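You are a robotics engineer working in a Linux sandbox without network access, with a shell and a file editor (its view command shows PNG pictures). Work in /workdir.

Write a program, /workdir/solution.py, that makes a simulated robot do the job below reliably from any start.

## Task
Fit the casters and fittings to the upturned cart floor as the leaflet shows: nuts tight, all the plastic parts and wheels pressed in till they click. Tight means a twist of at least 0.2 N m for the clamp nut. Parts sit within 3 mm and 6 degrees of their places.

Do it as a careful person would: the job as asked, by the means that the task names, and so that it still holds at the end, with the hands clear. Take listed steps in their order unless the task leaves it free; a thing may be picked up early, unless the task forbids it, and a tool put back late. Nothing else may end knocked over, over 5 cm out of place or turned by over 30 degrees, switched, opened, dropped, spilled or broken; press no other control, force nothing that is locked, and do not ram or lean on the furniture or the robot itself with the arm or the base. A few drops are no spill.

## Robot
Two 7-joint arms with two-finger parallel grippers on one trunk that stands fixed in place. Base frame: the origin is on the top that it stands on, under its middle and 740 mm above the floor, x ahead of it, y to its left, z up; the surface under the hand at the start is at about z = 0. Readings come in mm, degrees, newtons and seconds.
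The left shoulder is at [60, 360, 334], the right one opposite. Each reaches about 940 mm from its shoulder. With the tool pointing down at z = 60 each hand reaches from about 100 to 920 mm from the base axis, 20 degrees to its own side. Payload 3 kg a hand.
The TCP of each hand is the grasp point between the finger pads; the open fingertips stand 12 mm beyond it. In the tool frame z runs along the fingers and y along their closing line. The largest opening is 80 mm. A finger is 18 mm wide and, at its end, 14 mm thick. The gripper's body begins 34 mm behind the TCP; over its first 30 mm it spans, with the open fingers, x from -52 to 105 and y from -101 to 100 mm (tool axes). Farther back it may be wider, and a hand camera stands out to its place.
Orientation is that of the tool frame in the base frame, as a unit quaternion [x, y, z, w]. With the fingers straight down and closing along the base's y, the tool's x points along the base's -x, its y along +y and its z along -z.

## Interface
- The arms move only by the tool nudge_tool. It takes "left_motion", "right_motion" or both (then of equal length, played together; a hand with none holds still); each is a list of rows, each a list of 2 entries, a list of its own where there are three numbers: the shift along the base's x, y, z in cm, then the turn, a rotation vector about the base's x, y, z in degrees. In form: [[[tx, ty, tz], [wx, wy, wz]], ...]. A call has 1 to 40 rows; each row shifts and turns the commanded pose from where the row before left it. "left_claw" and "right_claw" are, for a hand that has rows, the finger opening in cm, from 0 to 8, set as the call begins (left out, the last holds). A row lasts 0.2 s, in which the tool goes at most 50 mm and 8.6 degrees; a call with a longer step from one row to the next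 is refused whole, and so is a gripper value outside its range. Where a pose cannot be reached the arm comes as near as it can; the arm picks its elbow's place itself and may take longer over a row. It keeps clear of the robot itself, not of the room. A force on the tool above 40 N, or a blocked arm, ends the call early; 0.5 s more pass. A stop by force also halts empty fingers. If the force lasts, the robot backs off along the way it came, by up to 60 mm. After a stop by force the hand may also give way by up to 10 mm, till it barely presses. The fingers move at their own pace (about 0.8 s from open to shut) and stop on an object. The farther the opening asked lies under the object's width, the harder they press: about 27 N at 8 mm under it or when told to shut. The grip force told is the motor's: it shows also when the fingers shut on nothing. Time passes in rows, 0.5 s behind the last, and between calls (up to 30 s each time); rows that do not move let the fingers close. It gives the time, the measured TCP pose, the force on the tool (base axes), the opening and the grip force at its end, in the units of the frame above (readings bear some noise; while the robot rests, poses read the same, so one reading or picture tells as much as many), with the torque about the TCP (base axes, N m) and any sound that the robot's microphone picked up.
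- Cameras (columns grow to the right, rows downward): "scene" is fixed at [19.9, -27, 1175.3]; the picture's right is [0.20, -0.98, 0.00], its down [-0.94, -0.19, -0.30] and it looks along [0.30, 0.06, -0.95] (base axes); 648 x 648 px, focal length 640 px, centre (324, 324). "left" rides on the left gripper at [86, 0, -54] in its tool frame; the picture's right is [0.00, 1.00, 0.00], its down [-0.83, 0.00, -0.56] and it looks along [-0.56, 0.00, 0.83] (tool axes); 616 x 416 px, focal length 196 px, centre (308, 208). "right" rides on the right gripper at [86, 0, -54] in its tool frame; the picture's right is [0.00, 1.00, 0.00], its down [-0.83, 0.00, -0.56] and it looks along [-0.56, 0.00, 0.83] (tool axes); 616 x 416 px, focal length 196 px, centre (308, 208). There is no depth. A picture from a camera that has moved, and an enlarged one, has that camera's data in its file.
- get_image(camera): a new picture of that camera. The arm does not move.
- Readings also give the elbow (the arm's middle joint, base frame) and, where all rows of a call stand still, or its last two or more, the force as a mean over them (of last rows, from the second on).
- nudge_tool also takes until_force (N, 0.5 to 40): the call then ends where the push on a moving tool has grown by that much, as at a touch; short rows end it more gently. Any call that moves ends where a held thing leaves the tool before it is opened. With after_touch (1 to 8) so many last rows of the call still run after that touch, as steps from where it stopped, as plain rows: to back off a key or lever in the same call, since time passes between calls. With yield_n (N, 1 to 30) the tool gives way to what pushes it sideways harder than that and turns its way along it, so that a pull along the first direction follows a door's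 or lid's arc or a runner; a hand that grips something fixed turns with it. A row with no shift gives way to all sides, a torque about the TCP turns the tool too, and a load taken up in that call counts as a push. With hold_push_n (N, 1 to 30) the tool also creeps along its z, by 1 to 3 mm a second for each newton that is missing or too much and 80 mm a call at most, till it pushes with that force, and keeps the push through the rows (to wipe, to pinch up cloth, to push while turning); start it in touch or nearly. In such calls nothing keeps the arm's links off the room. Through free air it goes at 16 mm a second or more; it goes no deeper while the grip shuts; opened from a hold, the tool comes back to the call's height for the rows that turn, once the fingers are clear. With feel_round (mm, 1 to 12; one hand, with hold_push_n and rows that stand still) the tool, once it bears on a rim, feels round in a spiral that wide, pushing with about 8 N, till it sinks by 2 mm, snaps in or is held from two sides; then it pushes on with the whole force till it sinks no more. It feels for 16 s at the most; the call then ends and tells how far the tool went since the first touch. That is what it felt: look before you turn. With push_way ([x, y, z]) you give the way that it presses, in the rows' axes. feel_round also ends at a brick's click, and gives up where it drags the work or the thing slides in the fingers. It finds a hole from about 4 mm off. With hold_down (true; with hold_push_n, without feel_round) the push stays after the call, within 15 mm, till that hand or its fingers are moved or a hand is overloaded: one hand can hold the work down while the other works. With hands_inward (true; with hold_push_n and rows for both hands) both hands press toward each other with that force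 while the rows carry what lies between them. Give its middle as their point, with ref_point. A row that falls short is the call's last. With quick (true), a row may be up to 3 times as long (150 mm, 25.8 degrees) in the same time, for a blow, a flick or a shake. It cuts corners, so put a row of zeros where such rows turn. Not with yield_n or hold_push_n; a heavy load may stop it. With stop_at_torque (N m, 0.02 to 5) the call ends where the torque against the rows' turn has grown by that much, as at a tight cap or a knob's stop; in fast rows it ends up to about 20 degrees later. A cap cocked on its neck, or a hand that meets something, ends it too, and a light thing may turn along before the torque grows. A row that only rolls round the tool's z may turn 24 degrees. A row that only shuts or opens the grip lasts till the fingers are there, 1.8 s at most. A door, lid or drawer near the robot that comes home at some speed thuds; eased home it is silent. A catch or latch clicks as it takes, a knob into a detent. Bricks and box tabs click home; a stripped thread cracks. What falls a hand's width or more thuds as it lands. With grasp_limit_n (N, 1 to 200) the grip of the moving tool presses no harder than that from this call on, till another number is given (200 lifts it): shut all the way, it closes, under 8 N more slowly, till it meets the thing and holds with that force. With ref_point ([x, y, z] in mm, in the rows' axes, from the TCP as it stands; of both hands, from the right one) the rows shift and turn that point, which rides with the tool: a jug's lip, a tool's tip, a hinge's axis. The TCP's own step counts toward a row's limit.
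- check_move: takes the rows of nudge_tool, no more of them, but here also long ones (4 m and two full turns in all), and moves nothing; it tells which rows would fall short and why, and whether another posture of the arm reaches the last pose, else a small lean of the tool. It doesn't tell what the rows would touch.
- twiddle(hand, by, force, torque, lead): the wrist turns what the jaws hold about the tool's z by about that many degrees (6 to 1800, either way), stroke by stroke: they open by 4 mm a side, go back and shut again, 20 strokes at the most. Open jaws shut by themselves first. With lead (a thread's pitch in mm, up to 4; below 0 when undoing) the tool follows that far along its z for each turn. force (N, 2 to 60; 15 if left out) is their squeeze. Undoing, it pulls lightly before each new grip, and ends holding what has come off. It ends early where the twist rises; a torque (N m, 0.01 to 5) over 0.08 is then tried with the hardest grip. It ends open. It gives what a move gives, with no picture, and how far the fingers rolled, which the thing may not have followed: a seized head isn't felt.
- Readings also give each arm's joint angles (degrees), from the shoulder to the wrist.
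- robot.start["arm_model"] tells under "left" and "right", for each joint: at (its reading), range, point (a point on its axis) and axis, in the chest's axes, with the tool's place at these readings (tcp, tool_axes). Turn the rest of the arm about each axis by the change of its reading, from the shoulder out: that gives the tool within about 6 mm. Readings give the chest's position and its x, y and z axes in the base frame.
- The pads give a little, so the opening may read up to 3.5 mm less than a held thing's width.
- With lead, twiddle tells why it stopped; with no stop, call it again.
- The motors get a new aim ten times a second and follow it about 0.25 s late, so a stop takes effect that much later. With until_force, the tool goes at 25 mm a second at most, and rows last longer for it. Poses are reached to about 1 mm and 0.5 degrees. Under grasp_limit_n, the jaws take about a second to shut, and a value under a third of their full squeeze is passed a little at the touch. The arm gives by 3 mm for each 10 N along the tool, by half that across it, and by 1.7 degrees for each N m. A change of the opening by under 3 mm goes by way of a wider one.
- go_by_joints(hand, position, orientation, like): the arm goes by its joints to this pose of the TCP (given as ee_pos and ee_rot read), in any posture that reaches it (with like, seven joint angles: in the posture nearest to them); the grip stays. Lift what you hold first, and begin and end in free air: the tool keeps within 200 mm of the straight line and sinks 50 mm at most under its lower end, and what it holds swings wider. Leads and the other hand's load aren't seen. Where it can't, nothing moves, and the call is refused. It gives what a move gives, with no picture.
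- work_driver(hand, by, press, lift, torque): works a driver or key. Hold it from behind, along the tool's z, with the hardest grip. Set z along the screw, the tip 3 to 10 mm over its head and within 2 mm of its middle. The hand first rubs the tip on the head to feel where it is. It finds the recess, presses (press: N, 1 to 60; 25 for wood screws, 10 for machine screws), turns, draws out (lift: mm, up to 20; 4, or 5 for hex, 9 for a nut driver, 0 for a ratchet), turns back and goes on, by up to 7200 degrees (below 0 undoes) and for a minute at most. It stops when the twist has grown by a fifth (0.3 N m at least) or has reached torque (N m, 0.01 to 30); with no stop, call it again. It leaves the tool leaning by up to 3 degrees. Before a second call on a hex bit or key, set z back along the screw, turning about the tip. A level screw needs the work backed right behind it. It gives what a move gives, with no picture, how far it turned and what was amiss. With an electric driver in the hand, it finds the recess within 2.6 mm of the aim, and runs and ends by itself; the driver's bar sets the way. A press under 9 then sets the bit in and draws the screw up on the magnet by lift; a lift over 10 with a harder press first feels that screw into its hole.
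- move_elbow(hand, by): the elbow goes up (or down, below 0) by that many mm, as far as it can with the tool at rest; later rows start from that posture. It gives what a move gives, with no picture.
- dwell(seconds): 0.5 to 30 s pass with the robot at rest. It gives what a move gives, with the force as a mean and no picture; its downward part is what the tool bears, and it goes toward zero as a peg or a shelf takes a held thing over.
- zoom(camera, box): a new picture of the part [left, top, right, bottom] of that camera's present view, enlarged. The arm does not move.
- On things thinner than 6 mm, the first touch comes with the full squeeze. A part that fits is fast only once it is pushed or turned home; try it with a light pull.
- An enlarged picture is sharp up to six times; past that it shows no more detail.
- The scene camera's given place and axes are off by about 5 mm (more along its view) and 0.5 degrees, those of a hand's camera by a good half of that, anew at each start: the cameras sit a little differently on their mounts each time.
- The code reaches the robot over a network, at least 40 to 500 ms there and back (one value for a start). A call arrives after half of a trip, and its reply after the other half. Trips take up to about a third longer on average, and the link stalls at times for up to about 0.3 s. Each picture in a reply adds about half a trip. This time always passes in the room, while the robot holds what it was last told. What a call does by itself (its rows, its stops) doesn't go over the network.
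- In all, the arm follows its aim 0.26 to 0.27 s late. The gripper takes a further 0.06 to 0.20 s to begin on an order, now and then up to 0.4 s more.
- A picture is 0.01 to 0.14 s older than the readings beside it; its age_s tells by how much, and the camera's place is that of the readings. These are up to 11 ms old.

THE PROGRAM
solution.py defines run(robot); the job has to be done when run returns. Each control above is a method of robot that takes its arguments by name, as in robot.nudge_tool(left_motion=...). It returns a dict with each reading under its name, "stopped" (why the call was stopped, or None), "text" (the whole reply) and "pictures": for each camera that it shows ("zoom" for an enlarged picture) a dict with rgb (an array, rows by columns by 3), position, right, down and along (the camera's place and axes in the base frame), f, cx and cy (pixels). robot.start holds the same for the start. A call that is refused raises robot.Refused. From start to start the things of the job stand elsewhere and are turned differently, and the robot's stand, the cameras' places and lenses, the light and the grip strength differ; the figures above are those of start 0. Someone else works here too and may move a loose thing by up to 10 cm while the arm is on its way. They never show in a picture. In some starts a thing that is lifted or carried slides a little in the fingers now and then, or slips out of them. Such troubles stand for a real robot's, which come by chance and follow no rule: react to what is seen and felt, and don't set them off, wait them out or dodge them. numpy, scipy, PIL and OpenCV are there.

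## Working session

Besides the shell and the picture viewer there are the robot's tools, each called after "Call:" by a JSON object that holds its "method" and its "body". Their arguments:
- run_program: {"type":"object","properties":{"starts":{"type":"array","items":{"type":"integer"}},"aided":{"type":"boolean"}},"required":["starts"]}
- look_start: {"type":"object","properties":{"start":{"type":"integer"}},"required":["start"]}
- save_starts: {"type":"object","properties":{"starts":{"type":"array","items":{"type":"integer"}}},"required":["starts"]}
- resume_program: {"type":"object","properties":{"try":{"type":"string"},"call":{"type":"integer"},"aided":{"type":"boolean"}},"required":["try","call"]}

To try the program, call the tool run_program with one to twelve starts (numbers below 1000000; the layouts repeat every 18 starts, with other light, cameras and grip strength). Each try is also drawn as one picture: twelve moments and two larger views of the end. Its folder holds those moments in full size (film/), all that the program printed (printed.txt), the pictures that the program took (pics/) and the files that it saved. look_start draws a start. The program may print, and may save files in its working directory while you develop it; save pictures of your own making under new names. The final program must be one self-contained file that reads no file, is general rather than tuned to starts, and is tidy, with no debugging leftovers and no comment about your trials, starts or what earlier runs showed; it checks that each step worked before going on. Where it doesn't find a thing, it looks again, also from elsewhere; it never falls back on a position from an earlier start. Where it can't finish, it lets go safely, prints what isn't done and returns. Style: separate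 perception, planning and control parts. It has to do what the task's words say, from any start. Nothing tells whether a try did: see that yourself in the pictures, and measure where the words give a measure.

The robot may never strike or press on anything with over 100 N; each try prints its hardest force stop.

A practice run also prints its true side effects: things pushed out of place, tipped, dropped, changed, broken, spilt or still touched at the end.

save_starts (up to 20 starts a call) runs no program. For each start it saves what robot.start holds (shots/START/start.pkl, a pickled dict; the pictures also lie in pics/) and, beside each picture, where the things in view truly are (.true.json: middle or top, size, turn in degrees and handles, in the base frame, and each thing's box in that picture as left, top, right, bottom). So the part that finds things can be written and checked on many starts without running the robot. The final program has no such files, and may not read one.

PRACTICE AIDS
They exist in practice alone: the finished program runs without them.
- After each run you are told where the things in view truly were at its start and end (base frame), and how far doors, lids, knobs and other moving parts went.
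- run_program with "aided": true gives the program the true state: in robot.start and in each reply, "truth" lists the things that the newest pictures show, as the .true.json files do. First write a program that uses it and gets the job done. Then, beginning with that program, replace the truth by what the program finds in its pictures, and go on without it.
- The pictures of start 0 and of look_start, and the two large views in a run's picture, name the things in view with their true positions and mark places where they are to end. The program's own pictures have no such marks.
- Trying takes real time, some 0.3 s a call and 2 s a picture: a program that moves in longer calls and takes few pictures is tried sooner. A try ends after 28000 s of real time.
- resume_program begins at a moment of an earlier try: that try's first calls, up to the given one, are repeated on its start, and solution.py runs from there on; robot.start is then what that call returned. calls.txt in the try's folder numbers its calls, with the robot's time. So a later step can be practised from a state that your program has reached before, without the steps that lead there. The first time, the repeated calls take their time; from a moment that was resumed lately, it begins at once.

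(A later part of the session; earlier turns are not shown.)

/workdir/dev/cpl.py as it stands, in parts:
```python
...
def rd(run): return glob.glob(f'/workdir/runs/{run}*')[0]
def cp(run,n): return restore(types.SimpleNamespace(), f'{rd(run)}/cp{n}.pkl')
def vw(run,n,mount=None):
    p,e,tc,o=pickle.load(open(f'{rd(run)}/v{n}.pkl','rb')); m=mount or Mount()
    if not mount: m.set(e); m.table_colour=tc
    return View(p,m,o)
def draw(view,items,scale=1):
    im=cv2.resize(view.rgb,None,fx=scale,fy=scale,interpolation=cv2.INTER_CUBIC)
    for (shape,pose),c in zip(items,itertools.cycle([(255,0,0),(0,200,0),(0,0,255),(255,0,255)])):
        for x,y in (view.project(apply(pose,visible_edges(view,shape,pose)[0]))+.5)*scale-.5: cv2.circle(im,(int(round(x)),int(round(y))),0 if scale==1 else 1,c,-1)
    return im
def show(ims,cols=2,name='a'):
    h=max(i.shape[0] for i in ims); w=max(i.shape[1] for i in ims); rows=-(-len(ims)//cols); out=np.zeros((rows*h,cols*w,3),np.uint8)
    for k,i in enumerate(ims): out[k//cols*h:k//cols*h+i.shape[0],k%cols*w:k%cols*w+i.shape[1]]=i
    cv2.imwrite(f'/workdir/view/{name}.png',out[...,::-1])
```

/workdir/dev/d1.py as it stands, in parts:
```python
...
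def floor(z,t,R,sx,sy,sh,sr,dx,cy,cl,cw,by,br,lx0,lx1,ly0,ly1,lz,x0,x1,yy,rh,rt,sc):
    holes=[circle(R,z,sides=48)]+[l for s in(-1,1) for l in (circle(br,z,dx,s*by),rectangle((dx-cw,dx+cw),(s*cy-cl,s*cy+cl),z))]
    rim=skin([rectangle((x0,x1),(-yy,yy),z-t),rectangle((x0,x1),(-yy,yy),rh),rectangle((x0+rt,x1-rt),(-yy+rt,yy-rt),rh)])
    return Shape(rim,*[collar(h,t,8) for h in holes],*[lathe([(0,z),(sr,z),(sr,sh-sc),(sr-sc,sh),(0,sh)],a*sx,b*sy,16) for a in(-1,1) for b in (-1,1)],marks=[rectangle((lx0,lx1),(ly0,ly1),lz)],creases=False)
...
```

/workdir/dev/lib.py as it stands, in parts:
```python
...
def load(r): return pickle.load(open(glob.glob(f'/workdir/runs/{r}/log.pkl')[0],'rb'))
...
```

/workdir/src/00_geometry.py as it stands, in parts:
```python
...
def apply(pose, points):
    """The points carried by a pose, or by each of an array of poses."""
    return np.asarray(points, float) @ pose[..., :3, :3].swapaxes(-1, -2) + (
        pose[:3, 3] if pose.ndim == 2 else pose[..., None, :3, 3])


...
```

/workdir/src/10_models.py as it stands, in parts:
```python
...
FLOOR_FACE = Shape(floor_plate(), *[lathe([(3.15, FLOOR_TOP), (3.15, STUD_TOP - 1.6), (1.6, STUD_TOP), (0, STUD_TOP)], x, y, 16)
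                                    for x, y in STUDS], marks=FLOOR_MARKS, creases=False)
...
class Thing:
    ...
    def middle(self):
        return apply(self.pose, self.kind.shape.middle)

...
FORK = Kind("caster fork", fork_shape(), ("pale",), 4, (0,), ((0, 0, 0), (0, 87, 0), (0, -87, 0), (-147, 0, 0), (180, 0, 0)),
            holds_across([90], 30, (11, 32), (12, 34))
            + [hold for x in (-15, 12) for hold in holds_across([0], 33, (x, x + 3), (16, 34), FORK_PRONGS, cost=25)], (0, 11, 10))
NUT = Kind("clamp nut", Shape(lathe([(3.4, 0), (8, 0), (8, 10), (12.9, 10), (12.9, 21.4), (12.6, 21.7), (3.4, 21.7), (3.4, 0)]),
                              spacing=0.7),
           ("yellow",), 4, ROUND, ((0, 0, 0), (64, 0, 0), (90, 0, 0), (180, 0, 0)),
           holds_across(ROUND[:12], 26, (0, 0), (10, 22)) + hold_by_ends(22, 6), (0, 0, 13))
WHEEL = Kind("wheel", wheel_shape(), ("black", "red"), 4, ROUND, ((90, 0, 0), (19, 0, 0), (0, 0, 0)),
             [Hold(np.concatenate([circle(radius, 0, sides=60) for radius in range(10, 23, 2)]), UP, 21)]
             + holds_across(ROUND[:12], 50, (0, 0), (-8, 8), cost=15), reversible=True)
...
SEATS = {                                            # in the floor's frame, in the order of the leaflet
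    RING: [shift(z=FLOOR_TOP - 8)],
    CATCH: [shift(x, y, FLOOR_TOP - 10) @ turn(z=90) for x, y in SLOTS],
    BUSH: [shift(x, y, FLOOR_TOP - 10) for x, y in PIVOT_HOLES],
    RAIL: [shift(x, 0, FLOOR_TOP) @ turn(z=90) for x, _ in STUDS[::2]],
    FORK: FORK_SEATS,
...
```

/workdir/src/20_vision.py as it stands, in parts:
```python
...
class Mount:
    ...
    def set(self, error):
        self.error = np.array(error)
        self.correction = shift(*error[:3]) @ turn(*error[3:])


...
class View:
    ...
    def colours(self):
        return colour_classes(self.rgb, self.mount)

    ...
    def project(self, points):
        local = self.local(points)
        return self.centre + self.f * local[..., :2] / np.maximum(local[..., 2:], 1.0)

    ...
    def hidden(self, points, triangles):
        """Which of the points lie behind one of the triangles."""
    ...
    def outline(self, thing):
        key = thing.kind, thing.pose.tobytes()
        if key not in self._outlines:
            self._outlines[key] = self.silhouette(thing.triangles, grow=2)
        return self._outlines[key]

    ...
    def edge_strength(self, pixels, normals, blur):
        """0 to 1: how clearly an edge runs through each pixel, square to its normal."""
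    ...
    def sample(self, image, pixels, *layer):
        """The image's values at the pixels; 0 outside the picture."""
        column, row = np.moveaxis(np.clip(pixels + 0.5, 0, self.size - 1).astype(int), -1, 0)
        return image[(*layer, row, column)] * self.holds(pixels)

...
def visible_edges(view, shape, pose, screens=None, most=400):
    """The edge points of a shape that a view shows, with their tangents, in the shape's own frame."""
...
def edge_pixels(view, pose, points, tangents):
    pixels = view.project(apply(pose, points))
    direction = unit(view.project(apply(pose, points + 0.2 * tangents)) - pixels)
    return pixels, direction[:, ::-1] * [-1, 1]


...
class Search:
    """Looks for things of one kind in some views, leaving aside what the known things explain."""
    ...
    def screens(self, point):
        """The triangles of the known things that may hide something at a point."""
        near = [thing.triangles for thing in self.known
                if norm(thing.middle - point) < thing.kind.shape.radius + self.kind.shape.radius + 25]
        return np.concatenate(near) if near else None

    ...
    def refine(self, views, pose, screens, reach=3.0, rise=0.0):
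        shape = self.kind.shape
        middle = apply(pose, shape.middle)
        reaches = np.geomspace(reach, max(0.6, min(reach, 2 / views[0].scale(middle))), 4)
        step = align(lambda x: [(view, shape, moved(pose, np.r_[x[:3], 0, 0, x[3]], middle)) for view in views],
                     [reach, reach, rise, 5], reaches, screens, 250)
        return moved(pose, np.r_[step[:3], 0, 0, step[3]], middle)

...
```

```bash
cd /workdir/dev; export OMP_NUM_THREADS=1; ls ../runs/021*/ | grep -E "^v|^cp" | tr '\n' ' '; cat > t7.py <<'E'
from cpl import *
job=cp('021',635)
def score(v,kind,seat,known):
    s=Search([v],kind,known); screens=s.screens(seat[:3,3]); out=[]
    pose=s.refine([v],seat,screens,1.5,0.5)
    points,tangents=visible_edges(v,kind.shape,pose,screens,250)
    if len(points)<8: return None
    scale=v.scale(apply(pose,kind.shape.middle)); pixels,normals=edge_pixels(v,pose,points,tangents)
    offsets=np.linspace(-1,1,3)[:,None]*max(.6,.3*scale)
    e=v.edge_strength(pixels[:,None]+offsets*normals[:,None],normals[:,None],scale/4).max(axis=1).mean()
    pts=apply(pose,kind.shape.skin); pts=pts[~v.hidden(pts,np.concatenate([v.hand,screens]))]
    alike=np.zeros(v.rgb.shape[:2],bool)
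    for o in sorted(known,key=lambda t:t.middle[2]): alike[v.outline(o)]=bool(set(o.kind.colours)&set(kind.colours))
    px=v.project(pts); tell=v.sample(~alike&~v.hand_mask,px)
    m=np.max([v.colours[c] for c in kind.colours],axis=0)
    return f"n{len(points)} sc{scale:.1f} e{e:.2f} tell{tell.mean():.2f} col{v.sample(m,px[tell]).mean():.2f} all{v.sample(m,px).mean():.2f}"
ims=[]
for run,n,kind,i in (('019',261,FORK,0),('019',311,FORK,0),('019',316,FORK,0),('021',659,WHEEL,0),('021',665,WHEEL,0),('021',665,WHEEL,2),('021',659,WHEEL,1)):
    v=vw(run,n); seat=job.floor@SEATS[kind][i]
    known=[t for t in job.things if t.kind not in ((FORK,NUT,WHEEL) if kind is FORK else (WHEEL,))]
    print(run,n,kind.name,i,score(v,kind,seat,known)); ims.append(draw(v,[(kind.shape,seat)]))
show(ims[:6],3)
E
python t7.py
```

```text
cp255.pkl cp298.pkl cp331.pkl cp386.pkl cp414.pkl cp472.pkl cp526.pkl cp577.pkl cp635.pkl v260.pkl v273.pkl v284.pkl v298.pkl v306.pkl v324.pkl v331.pkl v336.pkl v350.pkl v365.pkl v375.pkl v386.pkl v393.pkl v406.pkl v414.pkl v422.pkl v436.pkl v463.pkl v472.pkl v477.pkl v492.pkl v517.pkl v526.pkl v534.pkl v547.pkl v568.pkl v577.pkl v584.pkl v600.pkl v626.pkl v635.pkl v640.pkl v651.pkl v659.pkl v665.pkl 019 261 caster fork 0 n220 sc3.2 e0.34 tell1.00 col0.99 all0.99
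019 311 caster fork 0 n207 sc2.9 e0.42 tell1.00 col0.90 all0.90
019 316 caster fork 0 n234 sc2.9 e0.45 tell1.00 col0.89 all0.89
021 659 wheel 0 n115 sc4.5 e0.83 tell0.98 col0.66 all0.65
021 665 wheel 0 n146 sc4.6 e0.81 tell0.88 col0.99 all0.97
021 665 wheel 2 None
021 659 wheel 1 None
```

View /workdir/view/a.png

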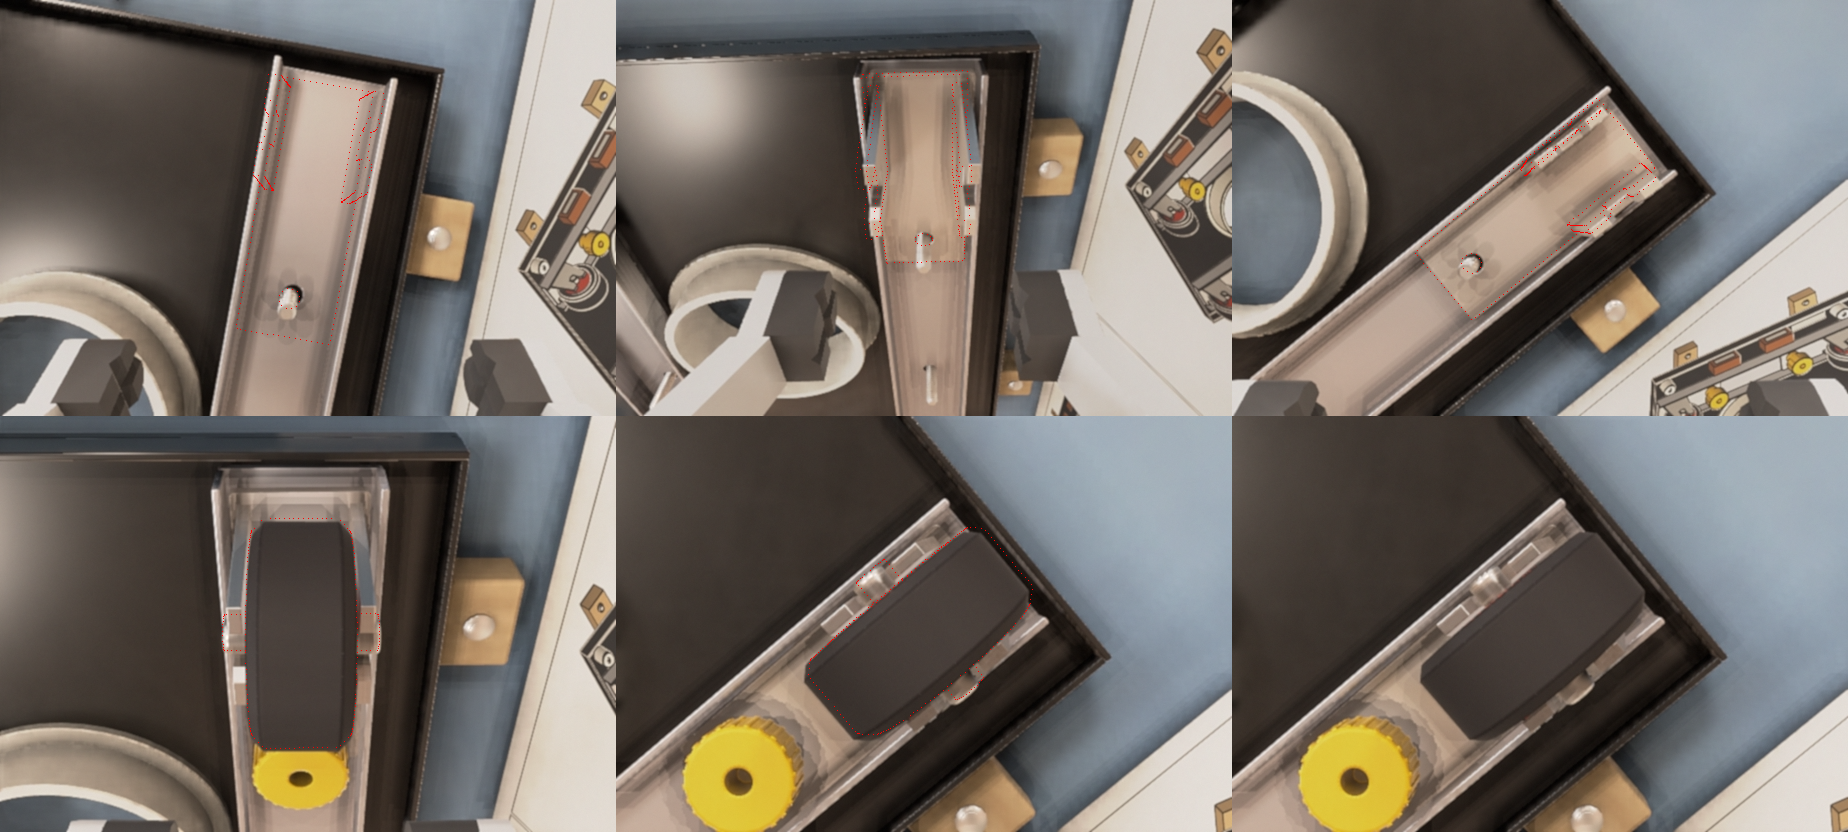

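```bash
cd /workdir; W=175 ./K 021 255 364 | grep -v -E "CP|> look_at"; W=170 ./L 021 336 368 | tail -22; cd dev; cat > t8.py <<'E'
from cpl import *
ims=[]
for n in (273,284,324,365):
    v=vw('021',n); kn,e,h=pickle.load(open(rd('021')+f'/h{n}.pkl','rb'))
    job=cp('021',331)
    ims.append(draw(v,[(FORK.shape,v.tool@h),(FLOOR_FACE,job.floor)]))
show(ims,2)
E
python t8.py
```

```text
[255 t0] > fit caster fork@[434.2 293.7 19.9]L0,<left c7 w30 p6.0,6.0 o0 to(501.9,199.7,47.4 y-89.8 p0.0)>,(501.9,182.2,19.0 y0.2 p180.0)
[260 t480] = near caster fork q0.68 caster fork@[435.3 293.8 19.9]L0 was [434.2 293.7 19.9]
[267 t493] > insert (501.9,182.2,19.0 y0.2 p180.0)
[273 t499] = in_hand caster fork q0.53 [ 0.18 -0.08 -0.15 -0.06 0.07 -0.17]
[277 t506] l 12 [ 0.33 0.4 -23.57] {uf: 3} (500.9,196.6,65.4 y-89.9 p5.2) F [0.7, 0.3, -0.5] M [0.01, 0.01, 0.01] w 30.0 TOUCH 5 ( 
[278 t509] l 8 [0. 0. 0.] {hold_push_n: 4, yield_n: 1} (501.4,196.9,63.3 y-90.0 p4.0) F [0.1, 1.0, 0.9] M [-0.14, 0.04, 0.0] w 30.0 
[279 t515] l 2 [0. 0. 0.] {hold_push_n: 5, feel_round: 3} (501.9,200.5,59.6 y-88.3 p3.9) F [1.1, -2.0, 0.6] M [0.08, 0.04, 0.01] w 30.0 stopped in row 2 (left hand): it sank a
[284 t520] = in_hand caster fork q0.43 [-0.36 0.03 -0.23 -0. -0.13 0.01]
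[292 t534] l 12 [ -1.81 0.25 -22.83] {uf: 3} (502.9,197.4,65.6 y-90.1 p4.9) F [-0.2, 0.4, -0.2] M [-0.01, 0.02, -0.01] w 30.0 TOUCH 5 ( 
[293 t536] l 8 [0. 0. 0.] {hold_push_n: 4, yield_n: 1} (502.8,197.7,63.4 y-90.1 p5.0) F [0.4, 0.7, -0.8] M [0.0, 0.0, 0.01] w 30.0 
[294 t550] l 2 [0. 0. 0.] {hold_push_n: 5, feel_round: 3} (502.4,198.1,47.9 y-88.8 p5.0) F [-0.2, 1.0, 2.4] M [-0.01, -0.02, -0.02] w 30.0 stopped in row 2 (left hand): it san
[295 t552] l 5 [-0.09 2.63 -4.14] {uf: 6} (502.5,199.2,48.7 y-89.0 p2.8) F [-0.2, 1.1, 1.0] M [0.06, -0.05, -0.03] w 30.0 TOUCH 4 ( 
[298 t556] > fit caster fork@[311.5 265.7 19.9]L0,<right c23 w30 p3.5,6.0 o0 to(502.5,-15.3,47.4 y90.2 p0.0)>,(502.4,10.2,19.0 y-179.8 p180.0)
[306 t578] = near caster fork q0.73 caster fork@[311.6 265.8 19.9]L0 was [311.5 265.7 19.9]
[318 t598] > insert (502.4,10.2,19.0 y-179.8 p180.0)
[324 t608] = in_hand caster fork q0.55 [-0.45 -0.04 0.23 -0.06 0.05 0.08]
[327 t616] r 12 [ 0.17 0.56 -23.84] {uf: 3} (502.6,-13.6,53.3 y90.1 p4.9) F [0.1, 0.2, -0.4] M [-0.03, 0.01, -0.01] w 29.7 TOUCH 12 
[328 t618] r 6 [ 0. -2.71 -4.86] {uf: 6} (502.0,-16.7,48.7 y90.4 p0.2) F [0.4, -0.2, -1.0] M [-0.05, 0.01, 0.04] w 29.7 
[331 t622] > fit caster fork@[194.9 192.8 19.9]L0,<right c26 w30 p6.0,6.0 o0 to(351.9,199.3,47.4 y90.2 p0.0)>,(351.9,181.8,19.0 y0.2 p180.0)
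[336 t632] = near caster fork q0.76 caster fork@[194.8 193. 19.9]L0 was [194.9 192.8 19.9]
[344 t646] > insert (351.9,181.8,19.0 y0.2 p180.0)
[350 t656] = in_hand caster fork q0.67 [-0.33 0.03 -0.4 -0.04 0.57 0.07]
[358 t669] r 12 [ 0.19 0.13 -23.15] {uf: 3} (351.1,195.4,65.5 y90.0 p-5.8) F [0.4, 0.0, -0.3] M [-0.08, 0.01, 0.03] w 29.7 TOUCH 6 ( 
[359 t671] r 8 [0. 0. 0.] {hold_push_n: 4, yield_n: 1} (351.2,196.3,63.9 y90.1 p-5.0) F [1.0, 1.2, 2.4] M [-0.19, 0.06, 0.01] w 29.7 
[360 t678] r 2 [0. 0. 0.] {hold_push_n: 5, feel_round: 3} (352.1,200.3,59.1 y90.4 p-4.8) F [1.3, -0.9, 0.7] M [0.01, 0.0, 0.04] w 29.7 stopped in row 2 (right hand): it sank a
[346 t648] r 1 [ 0. 0. 41.3] (212.3,189.5,100.5 y-12.2 p-0.1) F [-0.2, 0.8, -2.3] M [-0.02, -0.01, -0.02] w 29.7 
[347 t654] r 24 [139.59 7.12 -0.5 ] (352.5,196.8,100.1 y90.3 p-4.9) F [-0.5, 0.9, -1.0] M [0.02, -0.05, -0.01] w 29.7 
[348 t655] r 1 [ -0.61 -0.18 -17.58] (352.1,196.7,81.2 y90.1 p-4.9) F [0.3, -0.3, -0.2] M [-0.02, 0.04, 0.01] w 29.7 
[349 t656] r 1 [0. 0. 0.] (351.9,196.7,81.3 y90.1 p-4.9) F [1.2, -0.2, -1.4] M [0.03, -0.02, 0.0] w 29.7 
[350 t656] = in_hand caster fork q0.67 [-0.33 0.03 -0.4 -0.04 0.57 0.07]
[351 t659] r 5 [ 0. 0. -8.] (351.4,196.7,73.7 y90.0 p-5.8) F [0.0, -1.1, -0.9] M [-0.02, 0.03, -0.03] w 29.7 
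[352 t660] r 2 [ 1. -1. -1.] (351.1,195.4,72.8 y90.0 p-5.8) F [0.1, 0.3, -0.7] M [0.01, -0.01, 0.01] w 29.7 
[353 t661] r 2 [1. 1. 0.] (352.8,196.7,72.1 y90.0 p-5.8) F [0.3, -0.2, -0.1] M [0.02, 0.02, 0.01] w 29.7 
[354 t663] r 2 [-1. -1. 0.] (351.8,195.6,72.6 y90.0 p-5.8) F [0.3, -0.1, -0.8] M [0.01, 0.02, 0.0] w 29.7 
[355 t664] r 4 [0. 0. 0.] (352.6,195.5,73.3 y90.0 p-5.8) F [-0.1, 0.7, -1.5] M [-0.01, 0.01, -0.01] w 29.7 
[356 t666] r 2 [-1. 1. -1.] (351.5,197.3,72.0 y90.0 p-5.8) F [0.0, 0.1, -1.1] M [0.02, -0.01, 0.02] w 29.7 
[357 t667] r 2 [ 0. -1. 0.] (351.7,196.1,72.4 y90.0 p-5.8) F [0.6, 0.6, -1.3] M [0.04, -0.03, -0.03] w 29.7 
[358 t669] r 12 [ 0.19 0.13 -23.15] {uf: 3} (351.1,195.4,65.5 y90.0 p-5.8) F [0.4, 0.0, -0.3] M [-0.08, 0.01, 0.03] w 29.7 TOUCH 6 ( 
[359 t671] r 8 [0. 0. 0.] {hold_push_n: 4, yield_n: 1} (351.2,196.3,63.9 y90.1 p-5.0) F [1.0, 1.2, 2.4] M [-0.19, 0.06, 0.01] w 29.7 
[360 t678] r 2 [0. 0. 0.] {hold_push_n: 5, feel_round: 3} (352.1,200.3,59.1 y90.4 p-4.8) F [1.3, -0.9, 0.7] M [0.01, 0.0, 0.04] w 29.7 stopped in row 2 (right hand): it s
[361 t680] r 1 [-0.21 -4.07 23.15] {uf: 12} (351.7,197.2,82.8 y90.5 p-5.2) F [-0.2, -1.2, -1.1] M [-0.02, -0.02, 0.01] w 29.7 
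[363 t682] r 1 [ 0.19 -0.97 -0.55] (352.7,196.1,82.6 y90.0 p-5.8) F [0.3, -0.2, -0.4] M [0.03, 0.01, 0.01] w 29.7 
[364 t683] r 1 [0. 0. 0.] (352.6,196.1,82.5 y90.0 p-5.8) F [-0.1, 0.1, -1.1] M [-0.02, 0.01, 0.02] w 29.7 
[365 t683] = in_hand caster fork q0.59 [-0.1 -0.02 -0.27 -0.01 0.43 -0.05]
[366 t686] r 7 [ -1. 0. -10.] (350.9,195.3,71.6 y90.0 p-5.8) F [-0.2, 0.0, -0.8] M [0.03, -0.01, 0.0] w 29.7 
[367 t687] r 2 [1. 1. 0.] (352.0,196.3,72.3 y90.0 p-5.8) F [0.6, 0.9, -0.7] M [-0.01, 0.01, 0.01] w 29.7 
[368 t689] r 12 [ -0.12 -0.22 -23.2 ] {uf: 3} (352.1,196.5,65.8 y90.0 p-5.6) F [0.4, -0.4, -0.9] M [0.0, 0.05, 0.02] w 29.7 TOUCH 5 ( 
```

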